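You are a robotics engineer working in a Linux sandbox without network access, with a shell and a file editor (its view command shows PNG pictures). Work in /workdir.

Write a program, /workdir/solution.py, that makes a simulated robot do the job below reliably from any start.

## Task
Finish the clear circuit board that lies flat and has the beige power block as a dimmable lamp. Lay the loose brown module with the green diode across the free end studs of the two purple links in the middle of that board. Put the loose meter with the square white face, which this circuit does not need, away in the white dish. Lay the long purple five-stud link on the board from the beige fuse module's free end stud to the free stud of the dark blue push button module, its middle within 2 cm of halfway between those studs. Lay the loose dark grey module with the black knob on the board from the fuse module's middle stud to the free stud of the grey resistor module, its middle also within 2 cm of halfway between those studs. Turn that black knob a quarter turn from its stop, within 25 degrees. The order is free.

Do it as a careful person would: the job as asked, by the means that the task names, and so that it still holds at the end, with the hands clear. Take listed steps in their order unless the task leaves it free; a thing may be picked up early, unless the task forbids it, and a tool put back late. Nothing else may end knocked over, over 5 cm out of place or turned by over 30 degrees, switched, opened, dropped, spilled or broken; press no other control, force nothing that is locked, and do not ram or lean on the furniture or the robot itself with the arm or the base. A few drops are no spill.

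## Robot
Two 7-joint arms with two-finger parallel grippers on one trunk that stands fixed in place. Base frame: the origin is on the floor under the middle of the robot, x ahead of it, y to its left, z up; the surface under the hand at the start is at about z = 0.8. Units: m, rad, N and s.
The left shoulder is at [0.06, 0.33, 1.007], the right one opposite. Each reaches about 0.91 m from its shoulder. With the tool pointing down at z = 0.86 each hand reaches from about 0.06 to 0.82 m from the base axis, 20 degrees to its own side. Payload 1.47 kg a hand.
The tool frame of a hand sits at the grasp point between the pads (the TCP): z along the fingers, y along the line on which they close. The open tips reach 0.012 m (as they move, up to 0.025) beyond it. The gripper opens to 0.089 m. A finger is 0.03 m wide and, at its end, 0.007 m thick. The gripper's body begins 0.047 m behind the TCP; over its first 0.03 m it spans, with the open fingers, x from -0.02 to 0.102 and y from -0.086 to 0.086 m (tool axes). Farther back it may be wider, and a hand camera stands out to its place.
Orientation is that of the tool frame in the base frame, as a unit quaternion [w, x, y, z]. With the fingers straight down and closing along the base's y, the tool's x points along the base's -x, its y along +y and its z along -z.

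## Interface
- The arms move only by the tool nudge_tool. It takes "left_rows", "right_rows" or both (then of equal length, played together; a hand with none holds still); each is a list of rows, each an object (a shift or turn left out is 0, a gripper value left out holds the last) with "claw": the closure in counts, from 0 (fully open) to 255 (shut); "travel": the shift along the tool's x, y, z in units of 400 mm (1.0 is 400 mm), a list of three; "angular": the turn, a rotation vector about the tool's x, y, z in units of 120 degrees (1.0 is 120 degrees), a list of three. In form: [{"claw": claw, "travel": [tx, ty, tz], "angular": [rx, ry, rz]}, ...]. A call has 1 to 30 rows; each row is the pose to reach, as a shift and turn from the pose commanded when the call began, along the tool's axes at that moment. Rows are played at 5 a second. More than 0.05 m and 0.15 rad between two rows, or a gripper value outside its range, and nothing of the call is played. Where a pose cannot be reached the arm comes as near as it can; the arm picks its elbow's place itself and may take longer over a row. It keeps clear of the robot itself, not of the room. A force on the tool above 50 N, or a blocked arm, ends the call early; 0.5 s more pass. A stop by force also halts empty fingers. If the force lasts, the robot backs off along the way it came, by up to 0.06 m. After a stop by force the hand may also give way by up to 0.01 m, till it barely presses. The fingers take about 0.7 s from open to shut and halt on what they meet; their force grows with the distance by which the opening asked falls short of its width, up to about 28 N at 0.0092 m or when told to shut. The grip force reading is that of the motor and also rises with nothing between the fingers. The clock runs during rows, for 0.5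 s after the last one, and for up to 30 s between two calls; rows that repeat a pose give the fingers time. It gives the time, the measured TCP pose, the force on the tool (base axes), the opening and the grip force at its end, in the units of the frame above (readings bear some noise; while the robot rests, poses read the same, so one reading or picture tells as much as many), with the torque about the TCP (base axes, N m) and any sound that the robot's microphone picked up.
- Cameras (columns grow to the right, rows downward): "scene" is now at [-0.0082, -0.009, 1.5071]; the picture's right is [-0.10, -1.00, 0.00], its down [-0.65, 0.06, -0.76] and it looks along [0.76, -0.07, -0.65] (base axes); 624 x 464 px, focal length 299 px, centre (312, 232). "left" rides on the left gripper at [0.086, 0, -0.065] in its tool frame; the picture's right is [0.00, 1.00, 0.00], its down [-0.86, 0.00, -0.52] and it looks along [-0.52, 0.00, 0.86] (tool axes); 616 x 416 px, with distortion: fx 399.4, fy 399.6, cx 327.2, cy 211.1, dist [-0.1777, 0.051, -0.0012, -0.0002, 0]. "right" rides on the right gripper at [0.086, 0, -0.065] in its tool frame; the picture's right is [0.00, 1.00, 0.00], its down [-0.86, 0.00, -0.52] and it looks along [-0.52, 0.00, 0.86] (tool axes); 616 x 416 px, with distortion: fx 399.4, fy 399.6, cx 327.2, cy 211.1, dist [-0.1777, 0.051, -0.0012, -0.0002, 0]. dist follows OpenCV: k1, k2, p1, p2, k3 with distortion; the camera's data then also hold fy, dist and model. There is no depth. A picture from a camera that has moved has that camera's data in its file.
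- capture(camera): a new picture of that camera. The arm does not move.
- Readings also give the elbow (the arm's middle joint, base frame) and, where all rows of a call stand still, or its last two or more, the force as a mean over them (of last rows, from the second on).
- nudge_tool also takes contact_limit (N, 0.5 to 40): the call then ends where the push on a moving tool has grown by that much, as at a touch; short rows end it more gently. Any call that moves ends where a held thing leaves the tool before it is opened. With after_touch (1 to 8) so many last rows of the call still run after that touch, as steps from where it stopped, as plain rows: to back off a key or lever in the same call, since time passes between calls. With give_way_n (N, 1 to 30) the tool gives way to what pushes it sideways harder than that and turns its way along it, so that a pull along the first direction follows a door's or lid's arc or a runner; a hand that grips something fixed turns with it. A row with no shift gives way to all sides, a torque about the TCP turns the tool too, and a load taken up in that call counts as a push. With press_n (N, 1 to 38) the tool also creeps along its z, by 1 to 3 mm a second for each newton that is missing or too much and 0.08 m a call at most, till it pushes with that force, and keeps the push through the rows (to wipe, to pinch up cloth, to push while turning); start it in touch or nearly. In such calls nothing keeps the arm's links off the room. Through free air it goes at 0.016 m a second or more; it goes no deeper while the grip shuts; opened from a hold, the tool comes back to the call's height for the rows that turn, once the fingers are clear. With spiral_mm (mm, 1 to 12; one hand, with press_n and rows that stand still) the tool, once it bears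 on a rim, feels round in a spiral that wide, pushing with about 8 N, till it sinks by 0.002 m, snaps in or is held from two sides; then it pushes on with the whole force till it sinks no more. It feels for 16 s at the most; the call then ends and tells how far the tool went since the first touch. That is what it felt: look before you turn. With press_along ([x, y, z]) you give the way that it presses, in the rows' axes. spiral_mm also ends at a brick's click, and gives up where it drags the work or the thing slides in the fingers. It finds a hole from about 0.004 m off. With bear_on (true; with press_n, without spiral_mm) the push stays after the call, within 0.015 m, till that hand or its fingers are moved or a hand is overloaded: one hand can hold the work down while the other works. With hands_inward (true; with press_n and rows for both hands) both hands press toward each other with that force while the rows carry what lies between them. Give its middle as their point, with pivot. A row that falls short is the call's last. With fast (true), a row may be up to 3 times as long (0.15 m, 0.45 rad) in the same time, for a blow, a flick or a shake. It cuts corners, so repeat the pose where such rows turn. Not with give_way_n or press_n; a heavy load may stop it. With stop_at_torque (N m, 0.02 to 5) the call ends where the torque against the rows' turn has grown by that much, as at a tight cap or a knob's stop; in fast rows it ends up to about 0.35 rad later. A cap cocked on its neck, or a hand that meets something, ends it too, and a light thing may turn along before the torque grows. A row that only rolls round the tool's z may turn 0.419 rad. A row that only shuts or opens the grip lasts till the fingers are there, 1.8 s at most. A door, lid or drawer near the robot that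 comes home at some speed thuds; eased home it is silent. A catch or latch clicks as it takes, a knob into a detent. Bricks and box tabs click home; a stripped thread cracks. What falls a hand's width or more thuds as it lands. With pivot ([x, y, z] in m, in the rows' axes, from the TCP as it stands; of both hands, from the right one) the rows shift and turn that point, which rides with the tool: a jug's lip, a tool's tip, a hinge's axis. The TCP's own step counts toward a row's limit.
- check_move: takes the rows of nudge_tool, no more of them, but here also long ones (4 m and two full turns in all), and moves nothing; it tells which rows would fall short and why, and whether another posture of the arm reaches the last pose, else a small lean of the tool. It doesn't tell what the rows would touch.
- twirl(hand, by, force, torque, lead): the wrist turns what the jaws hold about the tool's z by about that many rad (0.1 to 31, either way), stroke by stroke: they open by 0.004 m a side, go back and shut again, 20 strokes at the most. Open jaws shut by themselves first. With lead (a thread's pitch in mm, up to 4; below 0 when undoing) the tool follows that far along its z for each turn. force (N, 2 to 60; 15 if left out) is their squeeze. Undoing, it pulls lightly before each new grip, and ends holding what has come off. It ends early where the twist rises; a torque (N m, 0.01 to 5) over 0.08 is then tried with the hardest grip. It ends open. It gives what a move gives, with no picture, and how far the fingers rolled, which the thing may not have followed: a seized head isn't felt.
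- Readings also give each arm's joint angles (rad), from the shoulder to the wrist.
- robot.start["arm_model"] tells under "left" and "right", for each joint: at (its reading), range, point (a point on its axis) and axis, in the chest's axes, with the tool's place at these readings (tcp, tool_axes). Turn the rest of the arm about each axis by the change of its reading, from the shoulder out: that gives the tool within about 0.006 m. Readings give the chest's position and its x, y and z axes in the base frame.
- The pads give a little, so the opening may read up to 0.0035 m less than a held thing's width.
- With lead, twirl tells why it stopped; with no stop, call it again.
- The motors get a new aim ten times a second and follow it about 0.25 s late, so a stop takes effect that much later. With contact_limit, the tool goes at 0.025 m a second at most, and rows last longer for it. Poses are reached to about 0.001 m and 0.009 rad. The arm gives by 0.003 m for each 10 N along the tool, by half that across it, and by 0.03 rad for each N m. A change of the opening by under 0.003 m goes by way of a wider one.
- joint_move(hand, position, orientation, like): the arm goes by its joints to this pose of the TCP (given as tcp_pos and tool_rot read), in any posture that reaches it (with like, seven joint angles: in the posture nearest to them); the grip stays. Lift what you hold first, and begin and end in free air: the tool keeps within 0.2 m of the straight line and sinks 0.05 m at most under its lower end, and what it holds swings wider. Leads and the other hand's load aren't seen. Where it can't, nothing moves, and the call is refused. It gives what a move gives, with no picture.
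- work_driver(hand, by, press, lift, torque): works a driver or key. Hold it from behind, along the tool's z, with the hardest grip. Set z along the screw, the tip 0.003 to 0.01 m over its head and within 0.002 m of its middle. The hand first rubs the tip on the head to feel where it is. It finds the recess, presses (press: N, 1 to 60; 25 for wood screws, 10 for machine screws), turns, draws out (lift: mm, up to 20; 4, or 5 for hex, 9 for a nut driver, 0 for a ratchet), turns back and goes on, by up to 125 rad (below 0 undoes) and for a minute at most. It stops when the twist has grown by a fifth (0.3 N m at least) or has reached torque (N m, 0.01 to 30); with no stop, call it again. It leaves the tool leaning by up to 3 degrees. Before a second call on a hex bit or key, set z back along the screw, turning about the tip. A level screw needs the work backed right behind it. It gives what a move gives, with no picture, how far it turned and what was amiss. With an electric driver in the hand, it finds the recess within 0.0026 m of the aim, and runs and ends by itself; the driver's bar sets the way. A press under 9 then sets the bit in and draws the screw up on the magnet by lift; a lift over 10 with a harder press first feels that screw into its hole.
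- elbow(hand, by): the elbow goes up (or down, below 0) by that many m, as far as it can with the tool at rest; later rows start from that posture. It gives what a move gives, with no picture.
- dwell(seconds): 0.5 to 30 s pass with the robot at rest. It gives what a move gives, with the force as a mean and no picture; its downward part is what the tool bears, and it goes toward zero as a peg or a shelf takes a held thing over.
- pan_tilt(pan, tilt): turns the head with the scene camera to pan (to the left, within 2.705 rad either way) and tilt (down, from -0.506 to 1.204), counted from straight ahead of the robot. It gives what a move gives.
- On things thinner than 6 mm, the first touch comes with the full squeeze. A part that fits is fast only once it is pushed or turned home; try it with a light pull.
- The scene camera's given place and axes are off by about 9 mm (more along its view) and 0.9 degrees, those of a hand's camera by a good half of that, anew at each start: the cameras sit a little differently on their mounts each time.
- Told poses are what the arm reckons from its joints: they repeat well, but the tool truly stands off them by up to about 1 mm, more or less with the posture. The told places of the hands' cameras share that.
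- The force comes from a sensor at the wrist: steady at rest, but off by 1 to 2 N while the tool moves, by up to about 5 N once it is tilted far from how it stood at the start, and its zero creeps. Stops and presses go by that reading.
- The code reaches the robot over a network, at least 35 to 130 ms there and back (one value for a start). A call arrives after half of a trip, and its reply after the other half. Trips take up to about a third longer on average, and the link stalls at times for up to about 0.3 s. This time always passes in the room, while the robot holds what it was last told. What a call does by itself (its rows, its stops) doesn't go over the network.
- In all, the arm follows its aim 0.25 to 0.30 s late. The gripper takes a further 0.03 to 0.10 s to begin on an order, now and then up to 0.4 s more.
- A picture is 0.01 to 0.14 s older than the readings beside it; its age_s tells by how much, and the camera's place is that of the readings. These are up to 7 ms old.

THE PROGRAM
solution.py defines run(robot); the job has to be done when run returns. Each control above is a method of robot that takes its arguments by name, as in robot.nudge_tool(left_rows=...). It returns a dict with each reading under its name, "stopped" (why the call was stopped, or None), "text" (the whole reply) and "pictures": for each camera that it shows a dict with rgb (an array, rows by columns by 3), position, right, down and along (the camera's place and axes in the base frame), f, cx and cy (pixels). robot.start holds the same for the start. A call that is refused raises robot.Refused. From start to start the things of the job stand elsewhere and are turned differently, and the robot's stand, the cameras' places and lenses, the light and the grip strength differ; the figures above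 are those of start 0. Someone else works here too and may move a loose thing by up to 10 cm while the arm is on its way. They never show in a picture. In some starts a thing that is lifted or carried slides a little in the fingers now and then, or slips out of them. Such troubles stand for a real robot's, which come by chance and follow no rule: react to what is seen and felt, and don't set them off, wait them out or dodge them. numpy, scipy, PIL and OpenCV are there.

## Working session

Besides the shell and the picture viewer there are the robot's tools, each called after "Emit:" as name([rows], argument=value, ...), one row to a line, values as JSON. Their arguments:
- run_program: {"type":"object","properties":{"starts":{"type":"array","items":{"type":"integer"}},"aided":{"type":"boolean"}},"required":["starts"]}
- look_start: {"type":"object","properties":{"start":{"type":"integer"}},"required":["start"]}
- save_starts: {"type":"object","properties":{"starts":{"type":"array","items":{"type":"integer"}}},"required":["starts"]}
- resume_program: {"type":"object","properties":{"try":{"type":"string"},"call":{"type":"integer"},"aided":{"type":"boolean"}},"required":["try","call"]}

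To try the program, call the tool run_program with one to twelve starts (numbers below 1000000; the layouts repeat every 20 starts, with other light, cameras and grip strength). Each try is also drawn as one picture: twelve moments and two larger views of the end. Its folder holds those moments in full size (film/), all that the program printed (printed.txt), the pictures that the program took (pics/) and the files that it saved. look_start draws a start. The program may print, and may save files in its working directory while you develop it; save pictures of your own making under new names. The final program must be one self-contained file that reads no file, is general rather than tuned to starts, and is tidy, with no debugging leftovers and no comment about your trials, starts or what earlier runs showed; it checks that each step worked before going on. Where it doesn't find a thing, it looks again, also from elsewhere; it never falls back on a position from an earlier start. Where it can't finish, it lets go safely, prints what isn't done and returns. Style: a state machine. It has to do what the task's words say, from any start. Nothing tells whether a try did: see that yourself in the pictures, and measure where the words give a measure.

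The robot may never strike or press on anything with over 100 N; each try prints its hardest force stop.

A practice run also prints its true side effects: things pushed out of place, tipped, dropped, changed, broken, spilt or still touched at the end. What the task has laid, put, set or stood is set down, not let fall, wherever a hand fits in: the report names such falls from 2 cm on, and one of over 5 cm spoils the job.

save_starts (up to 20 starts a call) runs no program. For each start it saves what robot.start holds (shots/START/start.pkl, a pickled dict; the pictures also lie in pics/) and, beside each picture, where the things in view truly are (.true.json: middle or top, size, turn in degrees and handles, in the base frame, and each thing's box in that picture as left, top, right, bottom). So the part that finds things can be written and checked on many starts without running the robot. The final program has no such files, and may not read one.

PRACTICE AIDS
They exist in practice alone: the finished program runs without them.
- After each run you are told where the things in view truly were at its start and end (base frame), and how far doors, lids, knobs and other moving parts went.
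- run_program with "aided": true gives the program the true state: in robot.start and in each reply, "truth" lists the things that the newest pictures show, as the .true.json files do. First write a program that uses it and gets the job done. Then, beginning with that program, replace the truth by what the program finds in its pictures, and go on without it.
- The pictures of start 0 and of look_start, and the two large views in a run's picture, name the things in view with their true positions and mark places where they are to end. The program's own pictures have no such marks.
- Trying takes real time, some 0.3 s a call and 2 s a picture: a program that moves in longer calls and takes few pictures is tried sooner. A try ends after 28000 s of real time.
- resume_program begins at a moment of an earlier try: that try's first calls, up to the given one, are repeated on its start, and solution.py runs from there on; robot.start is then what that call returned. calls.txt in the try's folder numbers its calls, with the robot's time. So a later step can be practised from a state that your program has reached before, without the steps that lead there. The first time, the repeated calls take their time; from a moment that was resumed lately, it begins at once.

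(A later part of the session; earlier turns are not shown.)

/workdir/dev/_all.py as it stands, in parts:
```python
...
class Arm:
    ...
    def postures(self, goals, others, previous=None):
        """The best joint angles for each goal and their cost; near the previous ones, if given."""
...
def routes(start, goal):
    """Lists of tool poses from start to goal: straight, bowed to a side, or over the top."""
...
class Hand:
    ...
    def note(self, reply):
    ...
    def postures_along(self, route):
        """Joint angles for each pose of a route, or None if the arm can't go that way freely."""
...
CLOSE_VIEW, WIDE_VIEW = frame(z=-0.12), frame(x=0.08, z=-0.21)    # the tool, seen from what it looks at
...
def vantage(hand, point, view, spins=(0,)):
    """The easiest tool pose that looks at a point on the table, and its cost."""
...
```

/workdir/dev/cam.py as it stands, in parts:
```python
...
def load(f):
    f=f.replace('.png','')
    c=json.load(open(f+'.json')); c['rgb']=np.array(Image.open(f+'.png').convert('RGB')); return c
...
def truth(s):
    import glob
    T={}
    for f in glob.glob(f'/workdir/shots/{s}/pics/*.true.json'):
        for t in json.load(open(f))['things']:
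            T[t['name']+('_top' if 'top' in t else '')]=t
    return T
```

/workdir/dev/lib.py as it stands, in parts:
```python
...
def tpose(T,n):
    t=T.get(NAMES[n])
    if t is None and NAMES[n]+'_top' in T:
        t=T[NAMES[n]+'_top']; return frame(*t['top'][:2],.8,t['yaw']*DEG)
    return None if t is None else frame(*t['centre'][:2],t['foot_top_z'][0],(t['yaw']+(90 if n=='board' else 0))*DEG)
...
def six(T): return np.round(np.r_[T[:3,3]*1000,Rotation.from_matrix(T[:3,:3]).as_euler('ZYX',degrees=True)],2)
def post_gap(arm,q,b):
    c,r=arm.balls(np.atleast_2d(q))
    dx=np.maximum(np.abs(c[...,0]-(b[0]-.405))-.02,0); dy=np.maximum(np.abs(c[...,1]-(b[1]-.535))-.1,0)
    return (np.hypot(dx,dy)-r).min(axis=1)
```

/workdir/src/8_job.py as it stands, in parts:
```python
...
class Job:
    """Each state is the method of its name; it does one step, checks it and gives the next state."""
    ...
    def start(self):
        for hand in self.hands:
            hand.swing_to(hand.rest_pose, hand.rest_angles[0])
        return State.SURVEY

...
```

```bash
cd /workdir; grep -v "^        " runs/009_start4/printed.txt | head -12 | cut -c1-200; sed -n 28,62p runs/009_start4/calls.txt | cut -c1-260
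```

```text
== start None call 0 t=0 cpu=1
== survey None call 2 t=7.1 cpu=1
    [19] calibrate left True [ 4.1 -2.3  1.6 -0.2 -0.2  0.3] [798.2 -50.7 800.    0.3   0.    0. ] ERR [ 0.2  0.3 -0.5] yaw 0.3 tilt 0.0/0 
    [38] calibrate right True [-0.6  1.4 -2.3 -0.2  0.3  0. ] [798.5 -51.4 800.    0.1   0.    0. ] ERR [ 0.5 -0.4 -0.5] yaw 0.1 tilt 0.0/0 
== find dish call 38 t=60.5 cpu=18
FIND: the right arm has no free way
== recover dish call 38 t=60.5 cpu=22
== find dish call 38 t=60.5 cpu=22
FIND: it found no way there; nothing moved
== recover dish call 50 t=80.8 cpu=24
== find dish call 50 t=80.8 cpu=24
FIND: it found no way there; nothing moved
28 45.7 s joint_move
29 47.0 s joint_move
30 48.1 s joint_move
31 49.4 s joint_move
32 50.5 s joint_move
33 50.5 s capture
34 55.1 s joint_move
35 55.1 s capture
36 59.0 s joint_move
37 60.5 s joint_move
38 60.5 s capture
39 67.4 s joint_move
40 68.5 s joint_move
41 69.8 s joint_move
42 70.9 s joint_move
43 72.2 s joint_move
44 73.3 s joint_move
45 74.3 s pan_tilt
46 74.3 s capture
47 78.3 s joint_move
48 79.5 s joint_move
49 80.8 s joint_move
50 82.3 s joint_move
51 83.4 s joint_move
52 84.6 s joint_move
53 85.7 s pan_tilt
54 85.7 s capture
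55 89.5 s joint_move
56 90.6 s joint_move
57 92.0 s joint_move
58 93.4 s joint_move
59 94.6 s joint_move
60 95.7 s joint_move
61 96.8 s pan_tilt
62 96.8 s capture
```

View /workdir/runs/009_start4/film.png

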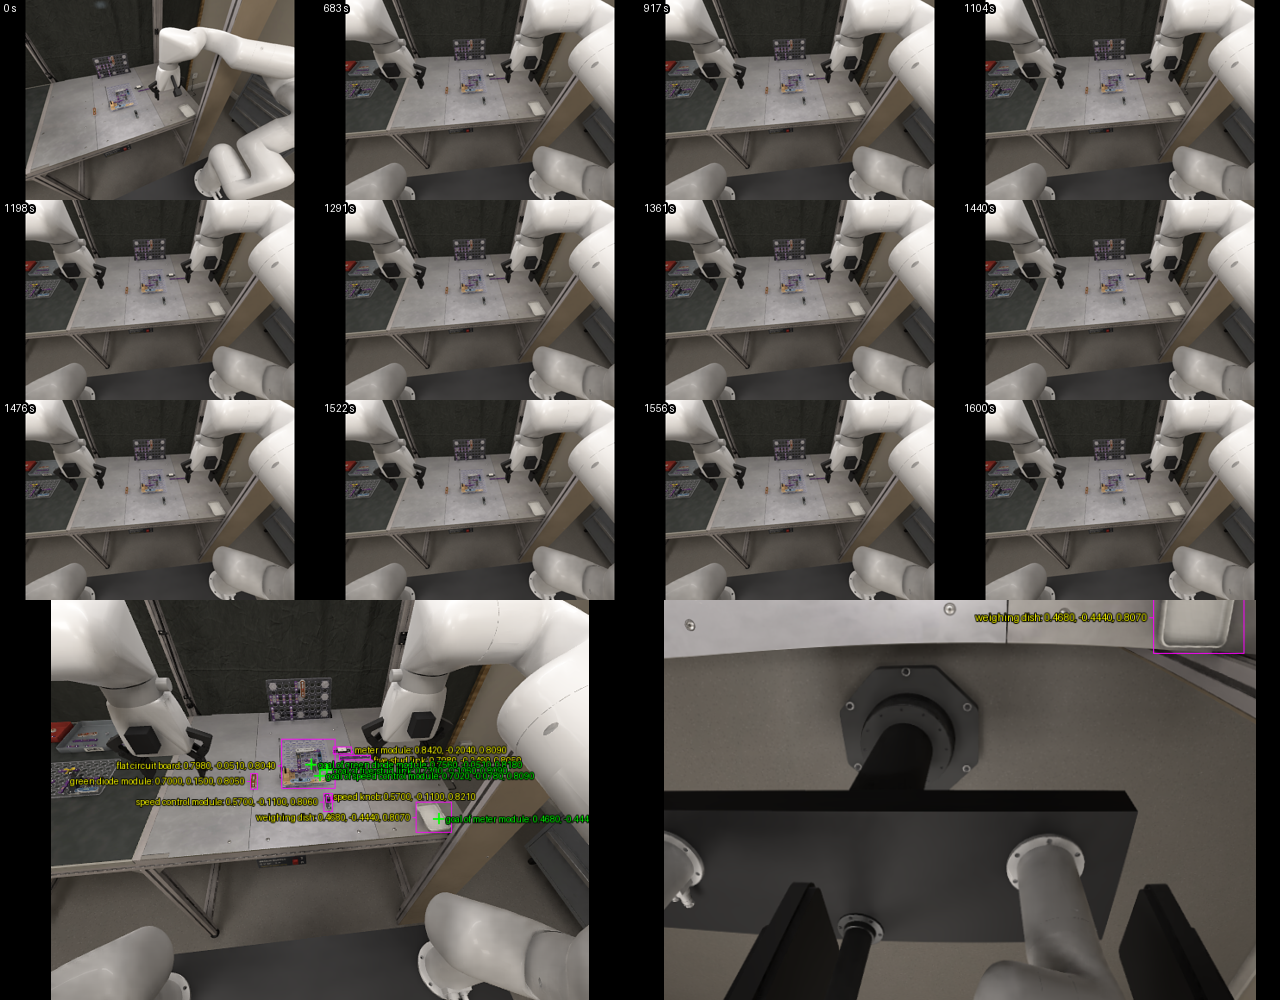

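```bash
cd /workdir/dev; python3 - <<'E'
from logs import *
class R: Refused=RuntimeError
r=R(); r.start=start(4); T=truth(4); J=Job(r); b=J.bench; b.poses={'board':tpose(T,'board')}; bc=b.poses['board'][:2,3]
log=pickle.load(open(glob.glob('../runs/009_start4')[0]+'/log.pkl','rb'))
h=J.hands[1]
for n,k,v in log[:70]:
    if k=='joint_move' and n>35: h.note(v); print(n,six(h.pose),h.angles,post_gap(h.arm,h.angles,bc))
P,c=vantage(h,np.array([.472,-.421,.8]),CLOSE_VIEW); print(six(P),c,h.arm.postures(P[None],h.others))
h.pose=h.rest_pose; h.angles=h.rest_angles[0]
for i,rt in enumerate(routes(h.pose,P)):
    if ps:=h.postures_along(rt): break
print(i)
for p,q in zip(rt,ps): print(six(p),q.round(2),post_gap(h.arm,q,bc))
print(r.start['arm_model']['right']['range'])
E
```

```text
36 [ 727.9   -62.1   925.9   -18.85   -8.79 -172.59] [-2.409 -0.888  2.484  1.04   0.553  1.162  0.466] [0.18899719]
37 [ 727.4   -62.3   926.4   -58.54   -2.66 -165.2 ] [-2.34  -0.84   2.442  1.176  0.59   1.044  1.124] [0.20099534]
39 [ 670.    -88.6   963.9   -48.5    -2.42 -167.45] [-2.175 -0.625  2.311  1.447  0.578  1.075  0.894] [0.2142118]
40 [ 612.1  -115.2  1001.9   -38.96   -1.89 -170.21] [-1.89  -0.518  1.993  1.614  0.599  1.192  0.675] [0.24227961]
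41 [ 554.1  -141.2  1038.    -29.22   -1.37 -172.53] [-1.55  -0.628  1.51   1.728  0.742  1.41   0.374] [0.24837112]
42 [ 496.1  -168.   1075.3   -19.51   -0.9  -175.08] [-1.293 -0.618  1.223  1.817  0.656  1.531  0.192] [0.22253318]
43 [ 437.8  -194.   1112.9    -9.65   -0.48 -177.54] [-0.836 -0.496  0.869  1.89   0.414  1.573  0.145] [0.1981285]
44 [ 379.7  -219.9  1149.4    -0.     -0.23 -179.77] [-0.784 -0.663  0.689  1.909  0.415  1.754 -0.126] [0.18520581]
47 [ 381.9  -265.1  1085.7     8.7    -7.47  172.06] [-0.628 -0.815  0.613  2.269  0.339  1.419 -0.309] [0.14903925]
48 [ 384.1  -311.5  1022.3    18.77  -15.11  163.17] [-0.452 -0.935  0.525  2.641  0.278  1.016 -0.44 ] [0.10951588]
49 [ 387.2  -357.    958.5    29.87  -22.58  154.13] [-0.623 -1.14   0.759  2.953  0.806  0.695 -0.972] [0.06818575]
51 [ 385.4  -310.8  1022.3    18.84  -15.19  162.9 ] [-0.45  -0.934  0.529  2.639  0.274  1.011 -0.433] [0.11096638]
52 [ 382.   -265.8  1086.1     8.85   -7.66  171.69] [-0.278 -0.686  0.408  2.281  0.126  1.356 -0.099] [0.14853891]
53 [ 380.1  -219.8  1149.5     0.23    0.    179.89] [-0.438 -0.525  0.522  1.92   0.253  1.682  0.049] [0.18116168]
56 [ 381.9  -265.8  1085.7     8.95   -7.16  171.37] [-0.279 -0.679  0.414  2.276  0.119  1.363 -0.094] [0.14927017]
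57 [ 384.5  -311.4  1022.8    19.03  -14.93  162.91] [-0.452 -0.934  0.527  2.637  0.272  1.016 -0.438] [0.11008827]
58 [ 387.2  -357.8   958.7    29.75  -22.61  154.14] [-0.628 -1.14   0.761  2.951  0.808  0.696 -0.972] [0.0676075]
60 [ 384.6  -311.8  1022.4    18.66  -14.97  162.97] [-0.452 -0.934  0.525  2.637  0.271  1.016 -0.433] [0.10940973]
61 [ 382.9  -265.6  1086.8     8.77   -7.64  171.34] [-0.279 -0.681  0.412  2.276  0.119  1.36  -0.093] [0.14873415]
62 [ 380.1  -219.7  1150.2     0.34   -0.23  179.77] [-0.438 -0.529  0.524  1.92   0.253  1.682  0.049] [0.18282188]
65 [ 382.7  -265.9  1086.3     8.87   -7.52  171.34] [-0.281 -0.681  0.415  2.276  0.119  1.36  -0.096] [0.14912785]
66 [ 385.1  -311.3  1022.8    18.94  -15.19  163.  ] [-0.452 -0.935  0.525  2.639  0.276  1.012 -0.438] [0.10964598]
[ 389.14 -402.7   894.85   42.28  -30.    144.74] 5.574632400809861 (array([[-0.74456263, -0.87498878,  0.97002576,  3.03633963,  1.89701417,  0.3510158 , -2.05538032]]), array([4.55361479]))
0
[ 382.29 -265.68 1086.21    8.81   -7.4   171.49] [-0.29 -0.68  0.42  2.28  0.13  1.36 -0.1 ] [0.14891454]
[ 384.57 -311.35 1022.43   18.72  -14.99  162.99] [-0.47 -0.94  0.54  2.64  0.29  1.02 -0.45] [0.11000713]
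[ 386.86 -357.03  958.64   29.82  -22.58  154.2 ] [-0.64 -1.15  0.77  2.95  0.83  0.71 -0.99] [0.06812297]
[ 389.14 -402.7   894.85   42.28  -30.    144.74] [-0.74 -0.87  0.97  3.04  1.9   0.35 -2.06] [0.02321208]
[[-3.05433, 3.05433], [-2.02458, 2.05949], [-3.05433, 3.05433], [-0.05236, 3.15905], [-3.05433, 3.05433], [-1.65806, 3.10669], [-3.05433, 3.05433]]
```

```bash
cd /workdir; for s in 7 6 0; do echo "#### $s"; grep -v "^        \|^== \|stopped in row" runs/009_start$s/printed.txt | sed 's/  */ /g' | cut -c1-175; done
```

```text
#### 7
 [19] calibrate left True [ 1.7 6.2 -0.1 0.2 -0.2 -0.2] [ 797.4 -101.3 800. 0.1 0. 0. ] ERR [-0.6 -0.3 -0.5] yaw 0.1 tilt 0.0/0 
 [39] calibrate right True [ 3.6 1.4 11.4 0. 0.4 -0.3] [ 799.7 -101.4 800. -0.2 0. 0. ] ERR [ 1.7 -0.4 -0.5] yaw -0.2 tilt 0.0/0 
 [44] locate dish True [ 539.2 -295.7 800. 163.5 0. 0. ] ERR [1.2 0.3 0. ] yaw -0.5 tilt 0.0/0 home 
 [47] locate dimmer True [ 571.1 -160.1 800. -0.2 0. 0. ] ERR [ 1.1 -0.1 0. ] yaw -0.2 tilt 0.0/0 0.0 home False knob 0.0
 [51] locate link False
 [69] locate link True [ 781.6 -320.2 800. 89.8 0. 0. ] ERR [ 1.6 -0.2 0. ] yaw -0.2 tilt 0.0/0 home False 
 [71] locate meter True [ 843.4 -254.1 800. 89.9 0. 0. ] ERR [ 1.4 -0.1 0.5] yaw -0.1 tilt 0.0/0 home False 
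 [77] locate diode True [699.7 65.7 800. 91.8 0. 0. ] ERR [ 1.7 -0.3 0.5] yaw -0.2 tilt 0.0/0 home False 
 pick right [ 0. 0. 41. 0. 0. 0.] 0.03 knob
 [83] locate dimmer True [ 571.1 -160.3 800. -0.2 0. 0. ] ERR [ 1.1 -0.3 0. ] yaw -0.2 tilt 0.0/0 0.0 home False knob 0.0
 pinched 0.0144 tool err [ 0.5 -0.5 -0.1 -0.2 -0.2 0.1] [0.3 0.1 0.2]
 [91] locate dimmer True [ 572.3 -157.9 800. -0.3 0. 0. ] ERR [1.3 0.1 0. ] yaw -0.3 tilt 0.0/0 90.1 home False knob 89.99999999999997
 pick right [ 0. 0. 26.5 0. 0. 0. ] 0.035 
 [95] locate dimmer True [ 572.1 -157.9 800. -0.4 0. 0. ] ERR [1.1 0.1 0. ] yaw -0.4 tilt 0.0/0 90.1 home False knob 84.00000000000004
 pinched 0.0209 tool err [ 0.2 -0.6 -0. -0.3 0.5 -0.3] [0. 0.1 0.6]
 [101] held dimmer vs plan [-1.4 -0.4 -0.2 -0.3 0.3 0. ] w 0.0209 ERR [ 1.3 -0.4 0.1] yaw -0.4 tilt 0.3/0 90.1 off 
 [104] held dimmer vs plan [-1.6 -0.4 -0.3 -0.3 0.7 -0.1] w 0.0209 ERR [ 0.5 -0.6 0.3] yaw -0.5 tilt 0.5/0 90.1 off [ 0.9 0.4 40.3 -0.3 0.3 -0.4]
 [104] follow board True sup 0.78 [ 799.3 -101.6 800. -0.2 0. 0. ] ERR [ 1.3 -0.6 -0.5] yaw -0.2 tilt 0.0/0 
 [106] held dimmer vs plan [-1.8 -0.4 -0.3 -0.3 1.2 -0.1] w 0.0209 ERR [ 1.1 -0.6 0.5] yaw 0.0 tilt 0.6/1 90.1 off [-0.2 0.6 7.5 0.2 0.5 0.2]
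 [106] follow board True sup 0.73 [ 799.5 -101.9 800. -0.3 0. 0. ] ERR [ 1.5 -0.9 -0.5] yaw -0.3 tilt 0.0/0 
 lowered: part z 0.8132 off [-2.1 -0.5 4.2 0.5 0.5 0.3] [0.1 0.2 0.6]
 [112] locate dimmer True [ 700.7 -129.2 813. -0.1 0. -10.9] ERR [ 0.7 0.9 -0.1] yaw -0.1 tilt 10.9/1 90.1 home False knob 96.0
 pick right [ 0. 0. 26.5 0. 0. 0. ] 0.035 
 [115] locate dimmer True [ 700.4 -128.9 813. 0. 0. 3.6] ERR [ 0.4 -0.3 -0. ] yaw 0.0 tilt 3.6/4 90.1 home True knob 84.00000000000004
 pinched 0.0211 tool err [ 0.1 0.9 0.7 0. 0. -0. ] [0. 0.1 0.6]
 [121] held dimmer vs plan [-1.1 -0.4 0.3 0. 0.3 -0. ] w 0.0211 ERR [ 1.1 -0.5 -0. ] yaw -0.0 tilt 3.5/3 90.1 off [-1.3 0.2 40. 0.3 0.3 3.5]
 [123] held dimmer vs plan [-1.2 -0.3 0.6 -0. 0.8 -0. ] w 0.0211 ERR [ 0.6 -0.5 -0.4] yaw -0.6 tilt 0.6/0 90.1 off [ 1.2 0.8 40.6 -0.3 0.6 -0.2]
 [123] follow board True sup 0.78 [ 799.7 -102.3 800. -0.1 0. 0. ] ERR [ 1.7 -1.3 -0.5] yaw -0.1 tilt 0.0/0 
 [125] held dimmer vs plan [-1.3 -0.4 0.7 -0. 1.2 -0.1] w 0.0211 ERR [ 0.5 0.1 -0. ] yaw -0.2 tilt 0.2/1 90.1 off [-0.2 0.2 8. -0. 0.2 0.1]
 [125] follow board True sup 0.77 [ 799.3 -102. 800. -0.1 0. 0. ] ERR [ 1.3 -1. -0.5] yaw -0.1 tilt 0.0/0 
 lowered: part z 0.8135 off [-0.9 -1. 4.5 0. 0.1 0.1] [0.4 0. 0.9]
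 [131] locate dimmer True [ 702.1 -130. 813. -0.2 0. 2.1] ERR [ 1.1 -0.2 -0. ] yaw -0.2 tilt 2.1/2 90.1 home True knob 89.99999999999997
 pick right [ 0. 3. 30.2 -1.1 9.9 -6.1] 0.028 
 [136] locate link True [ 781.1 -320.5 800. 89.7 0. 0. ] ERR [ 1.1 -0.5 0. ] yaw -0.3 tilt 0.0/0 home False 
 pinched 0.014 tool err [ 0.1 -0.1 -0.4 -0.1 -0.1 -0.1] [-0.2 0. 0. ]
 [142] held link vs plan [-0.1 -0.5 -1.7 0. -0.6 0.2] w 0.014 ERR [1.2 0.6 0.1] yaw -0.3 tilt 5.8/1 off [ 81.9 -189.4 28.2 89.9 -0.6 -5.7]
 [147] held link vs plan [-1. -0.5 -2.5 0.2 -0. 0.5] w 0.014 ERR [ 1.2 0.7 -0.7] yaw 0.0 tilt 0.6/5 off [-1. -0.4 39.3 0.2 0.4 0.4]
 [147] follow board True sup 0.71 [ 799.9 -101.6 800. -0.1 0. 0. ] ERR [ 1.9 -0.6 -0.5] yaw -0.1 tilt 0.0/0 
 [149] held link vs plan [-1.4 -0.4 -3. 0.2 0.2 0.9] w 0.014 ERR [ 1.9 0.6 -0.5] yaw 0.0 tilt 0.5/5 off [-1.2 -0. 7.5 0.1 0.4 0.3]
 [149] follow board True sup 0.63 [ 800.1 -101.3 800. -0.2 0. 0. ] ERR [ 2.1 -0.3 -0.5] yaw -0.2 tilt 0.0/0 
 [151] held link vs plan [-1.6 -0.3 -3.1 0.2 0.3 1.2] w 0.014 ERR [ 1.7 0.3 -1.5] yaw -0.5 tilt 0.4/4 off [ 0.2 -0.3 7.5 -0.3 -0.1 0.4]
 [151] follow board True sup 0.64 [ 800. -101.3 800. -0.1 0. 0. ] ERR [ 2. -0.3 -0.5] yaw -0.1 tilt 0.0/0 
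 lowered: part z 0.8122 off [0.2 0.6 3.2 0.2 0.4 0.2] [0.2 0. 0.4]
 [159] locate link True [ 729.1 -156.4 813. -0.4 0. 0. ] ERR [ 1.1 -0.4 0. ] yaw -0.4 tilt 0.0/1 home True 
 pick right [ 0. 0.1 39.9 90. 20. 0. ] 0.051 
 [164] locate meter True [ 843.5 -253.2 800. 89.9 0. 0. ] ERR [1.5 0.8 0.5] yaw -0.1 tilt 0.0/0 home False 
 pinched 0.0368 tool err [-0.2 0.2 -0.6 -0.4 -0. -0.1] [ 0.8 -0.4 2.7]
 [170] held meter vs plan [ 0.4 0.6 -0.8 -0.5 0.1 -1.4] w 0.0368 ERR [ 1.3 0.3 -0.5] yaw -0.3 tilt 1.4/0 off [-113.9 94.3 26. -90.2 0.1 -1.4]
 [175] held meter vs plan [ 0.5 0.8 -0.8 -0.8 0.2 -1.7] w 0.0368 ERR [ 1.7 -0.3 -0.3] yaw -0.9 tilt 0.3/2 off [-0. 1.5 40.2 -0.4 0.2 -0.2]
 [175] follow dish True sup 0.73 [ 538.9 -296.4 800. 163.5 0. 0. ] ERR [ 0.9 -0.4 0. ] yaw -0.5 tilt 0.0/0 
 [177] held meter vs plan [ 0.5 0.8 -0.8 -0.9 0.2 -1.7] w 0.0368 ERR [0.9 0.2 0.4] yaw -0.5 tilt 0.3/2 off [ 0.1 -0.4 7.9 -0. 0.2 -0.3]
 [177] follow dish True sup 0.75 [ 539.1 -296.4 800. 163.6 0. 0. ] ERR [ 1.1 -0.4 0. ] yaw -0.4 tilt 0.0/0 
 lowered: part z 0.8044 off [-0.1 -1. 6.4 -0.1 -0.1 0.1] [-0.2 0.3 0.3]
 [184] locate meter True [ 539.1 -296.8 802. 164.3 0. 0. ] ERR [ 1.1 -0.8 -1.5] yaw 0.3 tilt 0.0/0 home True 
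 pick right [-0. 3. 30.2 1.1 -9.9 -6.1] 0.035 
 [192] locate diode True [699.5 65.8 800. 91.9 0. 0. ] ERR [ 1.5 -0.2 0.5] yaw -0.1 tilt 0.0/0 home False 
 pinched 0.0211 tool err [ 0.4 -0. -0.7 -0.1 0.1 -0.1] [0.3 0.2 0.7]
 [198] held diode vs plan [-1.9 0. -3.6 0.1 0.6 4.3] w 0.0211 ERR [ 2.2 -1. -1.4] yaw -0.1 tilt 1.9/0 off [ 52.6 392.3 37.1 108.3 0.6 -1.7]
 [204] held diode vs plan [-1.9 0. -3.5 0.1 0.8 4.5] w 0.0211 ERR [ 0.2 -0.1 -1.2] yaw -0.3 tilt 0.2/2 off [ 1.2 0.2 40.3 -0.1 0.1 -0.1]
 [204] follow board True sup 0.77 [ 799.8 -101.2 800. -0.5 0. 0. ] ERR [ 0.8 -1.2 -0.5] yaw -0.5 tilt 0.0/0 
 [206] held diode vs plan [-1.9 0.1 -3.6 0. 0.7 4.7] w 0.0211 ERR [ 0.7 -0.6 -0.4] yaw -0.2 tilt 0.2/2 off [-0.1 1.3 8.1 0.2 0. 0.2]
 [206] follow board True sup 0.78 [ 800. -100.7 800. -0.4 0. 0. ] ERR [ 1. -0.7 -0.5] yaw -0.4 tilt 0.0/0 
 [208] held diode vs plan [-1.8 0.1 -3.6 0. 0.6 4.9] w 0.0211 ERR [ 1. -0.6 -1.3] yaw -0.7 tilt 0.4/2 off [-0. -0.3 8.2 -0.3 -0. 0.4]
 [208] follow board True sup 0.79 [ 799.8 -100.8 800. -0.4 0. 0. ] ERR [ 0.8 -0.8 -0.5] yaw -0.4 tilt 0.0/0 
 lowered: part z 0.8195 off [-1.2 -1. 3.5 0. 0. 0.4] [-0.3 0. 0.4]
 [214] locate diode True [ 758.3 -100.5 820. -0.8 0. 0. ] ERR [ 1.3 -0.5 -0.5] yaw 0.2 tilt 0.0/0 home True 
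 [216] locate dimmer True [ 702.3 -128. 813. -0.4 0. -5.1] ERR [ 1.3 0.5 -0. ] yaw -0.4 tilt 5.1/6 90.1 home True knob 89.99999999999997
 [218] locate link True [ 728.9 -156.1 813. -0.5 0. 0. ] ERR [ 0.9 -0.1 0. ] yaw -0.5 tilt 0.0/4 home True 
 [222] locate meter True [ 539.1 -296.4 802. 164.3 0. 0. ] ERR [ 1.1 -0.4 -1.5] yaw 0.3 tilt 0.0/0 home True 
All parts are in place and the knob is set.
calls 226 t 344.2 cpu 67
#### 6
 [17] calibrate left True [-1. -5.2 -1.6 -0.1 0.1 -0.2] [749.9 49. 800. -0.5 0. 0. ] ERR [ 1.9 -0. -0.5] yaw -0.5 tilt 0.0/0 
 [35] calibrate right True [-3.4 -0.2 5.5 -0.2 0.1 0.1] [749.3 49.7 800. -0. 0. 0. ] ERR [ 1.3 0.7 -0.5] yaw -0.0 tilt 0.0/0 
 [42] locate dish True [ 579.9 -363.2 800. 48.5 0. 0. ] ERR [0.9 0.8 0. ] yaw -0.5 tilt 0.0/0 home 
 [48] locate dimmer True [520.7 -9.1 800. 0. 0. 0. ] ERR [0.7 0.9 0. ] yaw 0.0 tilt 0.0/0 0.0 home False knob 0.0
 [53] locate link True [ 721.2 -177.2 800. 89.9 0. 0. ] ERR [1.2 0.8 0. ] yaw -0.1 tilt 0.0/0 home False 
 [56] locate meter True [ 792.9 -102.9 800. 89.9 0. 0. ] ERR [0.9 1.1 0.5] yaw -0.1 tilt 0.0/0 home False 
 [62] locate diode True [667.6 227.3 800. 102.7 0. 0. ] ERR [0.6 1.3 0.5] yaw -0.3 tilt 0.0/0 home False 
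 pick right [ 0. 0. 41. 0. 0. 0.] 0.03 knob
 [68] locate dimmer True [521.1 -9.6 800. -0.1 0. 0. ] ERR [1.1 0.4 0. ] yaw -0.1 tilt 0.0/0 0.0 home False knob 0.0
 pinched 0.0144 tool err [ 0.2 -0.2 0.2 0.4 0. 0. ] [-0.1 0.2 0.2]
 [76] locate dimmer True [522.4 -7.5 800. -1.7 0. 0. ] ERR [0.4 0.5 0. ] yaw 0.3 tilt 0.0/0 88.2 home False knob 89.99999999999997
 pick right [ 0. 0. 26.5 0. 0. 0. ] 0.035 
 [80] locate dimmer True [522.5 -7.2 800. -1.6 0. 0. ] ERR [0.5 0.8 0. ] yaw 0.4 tilt 0.0/0 88.2 home False knob 84.00000000000004
 pinched 0.0212 tool err [-0. -0.1 -0. -0.4 0.3 0. ] [ 0.2 -0.3 0.1]
 [86] held dimmer vs plan [ -2.6 -1.2 -10.8 1.7 12. 0.2] w 0.014 ERR [ 1.8 -0.5 6.4] yaw 1.3 tilt 11.6/1 88.2 off 
 [89] held dimmer vs plan [ -2.1 -0.5 -17.6 0.1 1.1 -0. ] w 0.014 ERR [ 0.8 0.7 -0.6] yaw 0.3 tilt 10.7/11 88.2 off [ 3.6 0.9 33.5 -1.6 -10.7 0. ]
 [89] follow board True sup 0.84 [749.4 49.5 800. -0. 0. 0. ] ERR [ 1.4 0.5 -0.5] yaw -0.0 tilt 0.0/0 
 [91] held dimmer vs plan [ -2.1 -0.5 -17.7 0.2 1.2 -0. ] w 0.014 ERR [0.6 0.2 0. ] yaw -0.1 tilt 0.3/1 88.2 off [ 1.1 0.6 40. -0.1 0.3 -0. ]
 [91] follow board True sup 0.79 [749.2 49.7 800. -0. 0. 0. ] ERR [ 1.2 0.7 -0.5] yaw -0.0 tilt 0.0/0 
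 [93] held dimmer vs plan [ -2.1 -0.4 -17.8 0. 1.2 -0.1] w 0.014 ERR [ 0.7 1. -0.1] yaw -0.3 tilt 0.2/1 88.2 off [ 0.5 0.2 7.9 -0.3 -0.2 -0.1]
 [93] follow board True sup 0.81 [749.4 49.7 800. -0. 0. 0. ] ERR [ 1.4 0.7 -0.5] yaw -0.0 tilt 0.0/0 
 lowered: part z 0.813 off [-1.7 -1.4 4. -0.2 -0.2 -0.2] [ 0.3 -0.3 -0.3]
 [99] locate dimmer True [651. 21.4 813. -1.5 0. 1. ] ERR [ 1. 0.3 -0. ] yaw -0.5 tilt 1.0/1 86.7 home True knob 84.00000000000004
 pick right [-28. 0. 28.7 0. 10. 0. ] 0.028 
 [105] locate link True [ 721. -177.4 800. 89.9 0. 0. ] ERR [1. 0.6 0. ] yaw -0.1 tilt 0.0/0 home False 
 pinched 0.014 tool err [-0.1 0.4 0.2 -0. 0. 0.1] [ 0.1 -0.2 0.3]
 [111] held link vs plan [-1.1 0.2 -0.4 0.6 0.2 -0.1] w 0.014 ERR [ 0.5 -0.2 -1. ] yaw -0.5 tilt 0.2/0 off [ 70.1 -199.9 27. 90.5 0.2 0.1]
 [115] held link vs plan [-1.4 0.1 -0.7 0.6 0.3 -0.1] w 0.014 ERR [ 1.5 0.7 -1.3] yaw -0.0 tilt 0.3/1 off [-1.2 -1. 39.7 -0. 0. -0.3]
 [115] follow board True sup 0.73 [749.7 49.9 800. -0.1 0. 0. ] ERR [ 1.7 0.9 -0.5] yaw -0.1 tilt 0.0/0 
 [117] held link vs plan [-1. -0. -1.2 0.5 2.5 -0.1] w 0.014 ERR [ 1.3 0.8 -0.6] yaw -0.3 tilt 2.1/2 off [ 0.2 0.3 7.4 -0.2 2.1 0.2]
 [117] follow board True sup 0.63 [749.5 49.7 800. -0.1 0. 0. ] ERR [ 1.5 0.7 -0.5] yaw -0.1 tilt 0.0/0 
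 lowered: part z 0.8126 off [ 1.3 0.7 3.6 -0.1 0.6 -0. ] [ 0.4 -0.4 1.2]
 [124] locate link True [678.5 -6.2 813. -0. 0. 0. ] ERR [0.5 0.8 0. ] yaw -0.0 tilt 0.0/2 home True 
 pick right [ 0. 0.1 39.9 90. 20. 0. ] 0.051 
 [129] locate meter True [ 791.9 -102.9 800. 90. 0. 0. ] ERR [-0.1 1.1 0.5] yaw -0.0 tilt 0.0/0 home False 
 pinched 0.0367 tool err [ 0.4 0.6 -0.1 0.2 -0. 0. ] [-0.2 -0.1 0.4]
 [135] held meter vs plan [ 0.3 -0.4 -0.3 -0.2 0.1 0.1] w 0.0367 ERR [1. 0.9 0.2] yaw -0.5 tilt 0.2/2 off [-113.8 95.8 26.7 -90.3 0.1 0.2]
 [141] held meter vs plan [ 0.3 -0.6 -0.4 -0.3 0.2 0. ] w 0.0367 ERR [ 0.6 0.4 -0.4] yaw -0.9 tilt 0.3/2 off [ 0.8 -0.1 40.1 -0.4 0.2 -0.2]
 [141] follow dish True sup 0.83 [ 579.9 -363.3 800. 48.2 0. 0. ] ERR [0.9 0.7 0. ] yaw -0.8 tilt 0.0/0 
 [143] held meter vs plan [ 0.3 -0.7 -0.4 -0.4 0.3 -0. ] w 0.0367 ERR [ 1.2 0.3 -0.5] yaw -0.9 tilt 0.1/2 off [-0.1 -0.5 8. -0.1 -0. 0.1]
 [143] follow dish True sup 0.93 [ 580.1 -363.7 800. 48.5 0. 0. ] ERR [1.1 0.3 0. ] yaw -0.5 tilt 0.0/0 
 lowered: part z 0.8041 off [-0.4 0.2 6.1 0.2 -0. 0. ] [0.1 0.2 1. ]
 [151] locate meter True [ 580.3 -364.2 802. 49.1 0. 0. ] ERR [ 1.3 -0.2 -1.5] yaw 0.1 tilt 0.0/0 home True 
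 pick left [ -0. 0. 28.7 0. -10. 0. ] 0.035 
 [163] locate diode True [668.3 226.4 800. 102.1 0. 0. ] ERR [1.3 0.4 0.5] yaw -0.9 tilt 0.0/0 home False 
 pinched 0.0212 tool err [ 0.6 0. -0.8 -0. 0.2 -0. ] [-0.6 0.2 0. ]
GRASP: the diode slipped out of the fingers
 [172] locate diode True [667.6 227.7 800. 103. 0. 0. ] ERR [1.6 0.7 0.5] yaw 0.0 tilt 0.0/0 home False 
 pick left [ -0. 0. 28.7 0. -10. 0. ] 0.035 
 [176] locate diode True [667.3 227.8 800. 102.8 0. 0. ] ERR [1.3 0.8 0.5] yaw -0.2 tilt 0.0/0 home False 
 pinched 0.0212 tool err [-0. 0.2 -0.2 0.1 0.4 0. ] [ 0. 0.2 -0.1]
 [182] held diode vs plan [-1. -0.4 0.3 -0.6 0.8 0.1] w 0.0209 ERR [ 1.3 -0.5 -1.4] yaw -1.0 tilt 0.4/0 off [499.5 326.1 37.1 53.5 0.4 0.1]
 [188] held diode vs plan [-1.1 -0.3 0.3 -0.6 1. 0. ] w 0.0209 ERR [ 0.5 -0.1 -1.2] yaw -1.1 tilt 0.3/0 off [ 1. 0.1 38.3 0.1 0.2 -0.3]
 [188] follow board True sup 0.78 [750. 49. 800. -0.6 0. 0. ] ERR [ 2. -0. -0.5] yaw -0.6 tilt 0.0/0 
 [190] held diode vs plan [-1.1 -0.3 0.2 -0.6 1. 0.1] w 0.0209 ERR [ 0.2 -0.1 -0.2] yaw -0.5 tilt 0.4/0 off [-0.8 -0.5 8.3 0.1 0.2 0.3]
 [190] follow board True sup 0.75 [749.7 48.4 800. -0.6 0. 0. ] ERR [ 1.7 -0.6 -0.5] yaw -0.6 tilt 0.0/0 
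 lowered: part z 0.821 off [-0.7 0.6 5. 0.1 0.1 0.3] [ 0.2 -0.1 0.5]
 [196] locate diode True [707.8 49.6 820. -0.4 0. 0. ] ERR [ 1.8 0.6 -0.5] yaw -0.4 tilt 0.0/0 home True 
 [198] locate dimmer True [651.3 20.1 813. -2. 0. -0.5] ERR [ 1.3 -0.8 -0. ] yaw -1.0 tilt 0.5/0 86.7 home True knob 86.99999999999996
 [200] locate link True [679.1 -7. 813. -0.6 0. 0. ] ERR [ 1.1 -0. 0. ] yaw -0.6 tilt 0.0/0 home True 
 [211] locate meter True [ 580.2 -364.1 802. 49.1 0. 0. ] ERR [ 1.2 -0.1 -1.5] yaw 0.1 tilt 0.0/0 home True 
All parts are in place and the knob is set.
calls 215 t 319.8 cpu 57
#### 0
 [18] calibrate left True [ 1.7 1.7 9.3 0. -0.1 0.5] [697.9 -51. 800. -0.1 0. 0. ] ERR [-0.1 -0. -0.5] yaw -0.1 tilt 0.0/0 
 [34] calibrate right True [ 2.2 -1.3 -10. 0. 0.1 0.3] [698.6 -52.5 800. 0.1 0. 0. ] ERR [ 0.6 -1.5 -0.5] yaw 0.1 tilt 0.0/0 
 [39] locate dish True [ 496.7 -310.5 800. 141.5 0. 0. ] ERR [-0.3 -0.5 0. ] yaw 0.5 tilt 0.0/0 home 
 [43] locate dimmer True [ 469.8 -111.5 800. 0.1 0. 0. ] ERR [-0.2 -1.5 0. ] yaw 0.1 tilt 0.0/0 0.0 home False knob 0.0
 [48] locate link True [ 668.2 -285.6 800. 90. 0. 0. ] ERR [ 0.2 -1.6 0. ] yaw -0.0 tilt 0.0/0 home False 
 [51] locate meter True [ 742.4 -205.3 800. 90.1 0. 0. ] ERR [ 0.4 -1.3 0.5] yaw 0.1 tilt 0.0/0 home False 
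 [57] locate diode True [619.5 102.5 800. 102.4 0. 0. ] ERR [ 0.5 -1.5 0.5] yaw 0.4 tilt 0.0/0 home False 
 pick right [ 0. 0. 41. 0. 0. 0.] 0.03 knob
 [63] locate dimmer True [ 470.2 -110.9 800. 0.1 0. 0. ] ERR [ 0.2 -0.9 0. ] yaw 0.1 tilt 0.0/0 0.0 home False knob 0.0
 pinched 0.0144 tool err [0.5 0. 0.4 0.1 0.3 0.2] [ 0.6 -0.4 0.3]
 [71] locate dimmer True [ 470.6 -112. 800. -0.7 0. 0. ] ERR [-0.4 -1. 0. ] yaw 0.3 tilt 0.0/0 89.1 home False knob 89.99999999999997
 pick right [ 0. 0. 26.5 0. 0. 0. ] 0.035 
 [75] locate dimmer True [ 470.8 -111.5 800. -0.6 0. 0. ] ERR [-0.2 -0.5 0. ] yaw 0.4 tilt 0.0/0 89.1 home False knob 86.99999999999996
 pinched 0.0213 tool err [-0.1 0.6 -0.6 0.2 -0.1 -0. ] [0.5 0.4 0. ]
 [81] held dimmer vs plan [-0.6 -0. -0.8 0.4 -0.2 -0.2] w 0.0213 ERR [ 0.7 -0.9 0.1] yaw 0.6 tilt 0.2/0 89.1 off 
 [84] held dimmer vs plan [-0.9 -0. -1.2 0.4 0.1 -0.3] w 0.0213 ERR [-0.3 -1.6 -0.7] yaw 0.1 tilt 0.4/0 89.1 off [ 0.1 -1. 39.3 0. 0.4 -0.2]
 [84] follow board True sup 0.78 [698.5 -52.5 800. 0.1 0. 0. ] ERR [ 0.5 -1.5 -0.5] yaw 0.1 tilt 0.0/0 
 [86] held dimmer vs plan [-1.1 -0. -1.4 0.3 0.2 -0.3] w 0.0213 ERR [ 0. -1.8 -0.7] yaw 0.1 tilt 0.2/1 89.1 off [-0.4 -0.1 8.3 0. 0. 0.2]
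 [86] follow board True sup 0.79 [698.4 -52.3 800. 0.1 0. 0. ] ERR [ 0.4 -1.3 -0.5] yaw 0.1 tilt 0.0/0 
 lowered: part z 0.8125 off [-0.2 1.4 3.5 -0.1 -0.1 0.2] [ 0.6 -0.1 0.7]
 [92] locate dimmer True [601. -80.6 813. 0.1 0. -6.2] ERR [-0. -0.9 -0. ] yaw 0.1 tilt 6.2/1 89.1 home True knob 96.0
 pick right [28. 0. 26.5 0. 0. 0. ] 0.028 
 [97] locate link True [ 668.1 -285.3 800. 90. 0. 0. ] ERR [ 0.1 -1.3 0. ] yaw 0.0 tilt 0.0/0 home False 
 pinched 0.0141 tool err [ 0.3 -0.2 0.2 0.2 0. -0.2] [ 0.7 -0.3 0.3]
 [103] held link vs plan [-0.6 0. -0.8 0.1 0.1 -0. ] w 0.0141 ERR [ 0.3 -2.2 -1. ] yaw 0.0 tilt 0.1/0 off [ 67.5 -205.9 26. 89.9 0.1 -0. ]
 [106] held link vs plan [-0.6 -0. -0.9 0.1 -0.1 0. ] w 0.0141 ERR [-1.2 -1.7 -0.7] yaw 0.1 tilt 0.1/0 off [ 0.3 -0.3 40.3 -0. -0.1 0. ]
 [106] follow board True sup 0.76 [698.5 -52.5 800. 0.1 0. 0. ] ERR [ 0.5 -1.5 -0.5] yaw 0.1 tilt 0.0/0 
 [108] held link vs plan [-0.3 0. -0.8 0.1 -0.1 0.1] w 0.0141 ERR [-0.5 -1. -1.2] yaw 0.1 tilt 0.1/0 off [ 0.9 -0.4 7.8 0. 0. 0.1]
 [108] follow board True sup 0.78 [698.6 -52.4 800. 0.1 0. 0. ] ERR [ 0.6 -1.4 -0.5] yaw 0.1 tilt 0.0/0 
 [110] held link vs plan [-0.5 0. -0.8 0.1 -0.1 0.1] w 0.0141 ERR [-0.5 -0.8 -0.9] yaw 0.1 tilt 0.1/0 off [-0.2 -0.3 8.1 -0. -0. 0.1]
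 [110] follow board True sup 0.77 [698.7 -52.3 800. 0.1 0. 0. ] ERR [ 0.7 -1.3 -0.5] yaw 0.1 tilt 0.0/0 
 lowered: part z 0.8121 off [-1. 0.7 3.1 -0. 0. 0.2] [ 0.8 -0.1 0.7]
 [116] locate link True [ 629.2 -108.9 813. 0.1 0. 0. ] ERR [ 0.2 -0.9 0. ] yaw 0.1 tilt 0.0/0 home True 
 pick right [ 0. -0. 34. 180. 10. 0.] 0.043 
 [121] locate meter True [ 742. -205.6 800. 90.1 0. 0. ] ERR [ 0. -1.6 0.5] yaw 0.1 tilt 0.0/0 home False 
 pinched 0.0293 tool err [-0.6 0.2 -0.4 0.2 -0.1 0. ] [ 0.6 -0.1 0.2]
 [127] held meter vs plan [ 1.5 0. -1.5 0.5 0. -0.2] w 0.0293 ERR [ 0.2 -0.6 -1.5] yaw 0.4 tilt 0.1/0 off [113.4 -97.3 26. 90.3 -0.1 -0.1]
 [132] held meter vs plan [ 2.2 0. -1.9 0.5 -0.5 -0.1] w 0.0289 ERR [ 1. -1.7 -1. ] yaw 0.8 tilt 0.5/0 off [ 1. -0.8 39.5 0.3 -0.5 0.2]
 [132] follow dish True sup 0.85 [ 497.3 -311.4 800. 141.5 0. 0. ] ERR [ 0.3 -1.4 0. ] yaw 0.5 tilt 0.0/0 
 [134] held meter vs plan [ 2.5 0.1 -2.2 0.4 -0.7 0.1] w 0.0289 ERR [ 1.7 -1.8 -1.4] yaw 0.1 tilt 0.1/1 off [ 0.6 -0.2 8.1 -0.4 -0.1 -0. ]
 [134] follow dish True sup 0.84 [ 497.1 -311.5 800. 141.2 0. 0. ] ERR [ 0.1 -1.5 0. ] yaw 0.2 tilt 0.0/0 
 lowered: part z 0.8028 off [ 0.1 1. 4.8 -0. -0.2 0. ] [0.6 0. 0.6]
 [141] locate meter True [ 496. -310.7 802. 140.7 0. 0. ] ERR [-0. -0.7 -1.5] yaw -0.3 tilt 0.0/0 home True 
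 pick right [ 0. 0. 26.5 0. 0. 0. ] 0.035 
 [150] locate diode True [619.3 102.4 800. 102.4 0. 0. ] ERR [ 0.3 -1.6 0.5] yaw 0.4 tilt 0.0/0 home False 
 pinched 0.0207 tool err [ 0.3 -0.9 0.5 0.2 0. 0. ] [ 0.7 -0.3 0. ]
 [156] held diode vs plan [-0.5 0. -0.1 0.1 0.2 -0.1] w 0.0207 ERR [ 0.3 -1.9 -0.1] yaw 0.3 tilt 0.2/0 off [-163.5 398. 37.4 141.1 0.2 -0.1]
 [162] held diode vs plan [-0.6 -0. -0. 0.1 0.3 -0.1] w 0.0207 ERR [-0.2 -0.8 -0.5] yaw 0.1 tilt 0.2/0 off [ 1.1 -0.4 40. 0.1 0.2 -0.1]
 [162] follow board True sup 0.71 [698.5 -52.5 800. 0. 0. 0. ] ERR [ 0.5 -1.5 -0.5] yaw 0.0 tilt 0.0/0 
 [164] held diode vs plan [-0.5 -0. -0.2 0.1 0. -0.1] w 0.0207 ERR [-0.6 -2. -0.3] yaw 0.1 tilt 0.2/0 off [-0.1 -0.6 8.2 0.1 -0.1 -0.1]
 [164] follow board True sup 0.70 [698.7 -52.6 800. 0. 0. 0. ] ERR [ 0.7 -1.6 -0.5] yaw 0.0 tilt 0.0/0 
 lowered: part z 0.8195 off [-0.5 1.4 3.5 0. -0.2 -0.1] [ 0.7 -0.3 0.5]
 [170] locate diode True [657.4 -52.2 820. 0.2 0. 0. ] ERR [ 0.4 -1.2 -0.5] yaw 0.2 tilt 0.0/1 home True 
 [172] locate dimmer True [600.1 -80.5 811.7 0. 0.8 6.5] ERR [-0.8 -2.1 -1.3] yaw 0.0 tilt 6.5/6 89.1 home True knob 89.99999999999997
 [174] locate link True [ 629.1 -108.9 813. 0.1 0. 0. ] ERR [ 0.1 -0.9 0. ] yaw 0.1 tilt 0.0/0 home True 
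 [179] locate meter True [ 496.2 -310.7 802. 140.7 0. 0. ] ERR [ 0.2 -0.7 -1.5] yaw -0.3 tilt 0.0/0 home True 
All parts are in place and the knob is set.
calls 183 t 279.1 cpu 56
```

```bash
cd /workdir; cat > solution.py <<'E'
import numpy as np
def run(robot):
    for k in range(40):
        r = robot.capture(camera="right") if k == 0 else robot.dwell(seconds=0.53 if k < 28 else 20)
        T = {t['name']: t for t in r.get('truth', []) if 'centre' in t}
        kn, d, l = T.get('speed knob'), T.get('speed control module'), T.get('five-stud link')
        print(r['t'], kn and kn['axis'][:2], d and (d['centre'], d['yaw']), l and (l['centre'], l['tilt']))
E
```

```text
(no output)
```

Emit:
resume_program(try="009_start0", call=91, aided=true)

```text
start 0: the program crashed; ended at 150 s after 1 calls; force stops 0; side effects: none; picture: runs/010_start0/film.png
truly, at the start (base frame, m): green diode module middle [0.619, 0.104, 0.805], turned 102.0 degrees; middle diode gap top [0.656, -0.051, 0.818], turned -90.0 degrees; meter module middle [0.742, -0.204, 0.809], turned -90.0 degrees; weighing dish top [0.497, -0.31, 0.802], turned 141.0 degrees; five-stud link middle [0.668, -0.284, 0.805], turned -90.0 degrees; flat circuit board middle [0.698, -0.051, 0.804], turned -90.0 degrees; speed control module middle [0.47, -0.11, 0.806], turned 0.0 degrees; speed knob middle [0.47, -0.11, 0.821], turned to 0.0 degrees (shut 0.0, open 180.0); weighing dish middle [0.497, -0.31, 0.807], turned 141.0 degrees; power plug middle [0.607, 0.03, 0.839], turned -90.0 degrees; fuse module middle [0.572, -0.079, 0.809], turned -90.0 degrees; slide switch middle [0.572, -0.02, 0.825], slid to 0.0 (shut 0.0, open 0.006); slide switch module middle [0.572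, -0.023, 0.816], turned -90.0 degrees; power block middle [0.601, 0.019, 0.817], turned -90.0 degrees; three-stud link middle [0.628, -0.023, 0.816], turned -90.0 degrees; clear spacer middle [0.628, -0.051, 0.809], turned -90.0 degrees
truly, at the end (base frame, m): green diode module middle [0.619, 0.104, 0.805], turned 102.0 degrees; middle diode gap top [0.656, -0.051, 0.818], turned -90.0 degrees; meter module middle [0.742, -0.204, 0.809], turned -90.0 degrees; weighing dish top [0.497, -0.31, 0.802], turned 141.0 degrees; five-stud link middle [0.668, -0.284, 0.805], turned -90.0 degrees; flat circuit board middle [0.698, -0.051, 0.804], turned -90.0 degrees; speed control module middle [0.601, -0.079, 0.819], turned 0.0 degrees; speed knob middle [0.601, -0.081, 0.834], turned to 89.1 degrees (shut 0.0, open 180.0); slide switch middle [0.572, -0.02, 0.825], slid to 0.0 (shut 0.0, open 0.006); fuse module middle [0.572, -0.079, 0.809], turned -90.0 degrees; clear spacer middle [0.628, -0.051, 0.809], turned -90.0 degrees; three-stud link middle [0.628, -0.023, 0.816], turned -90.0 degrees; slide switch module middle [0.572, -0.023, 0.816], turned -90.0 degrees; resistor module middle [0.656, -0.079, 0.81], turned 180.0 degrees; two-stud link middle [0.642, -0.023, 0.809], turned 0.0 degrees; power plug middle [0.607, 0.03, 0.839], turned -90.0 degrees
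truly, parts that move: speed knob turns from 0 (shut) to 180 (open) degrees: 0 at the start, 0 to 89.2 on the way, 89.1 at the end; slide switch slides from 0 (shut) to 6 (open) mm: 0 at the start, 0 to 0 on the way, 0 at the end; push button slides from 0 (shut) to 2 (open) mm: -0 at the start, -0 to -0 on the way, -0 at the end
Traceback (most recent call last):
  File "solution.py", line 7, in run
    print(r['t'], kn and kn['axis'][:2], d and (d['centre'], d['yaw']), l and (l['centre'], l['tilt']))
          ~^^^^^
KeyError: 't'
```

```bash
cd /workdir; sed -i "s/r\['t'\]/r.get('t')/" solution.py
```

```text
(no output)
```

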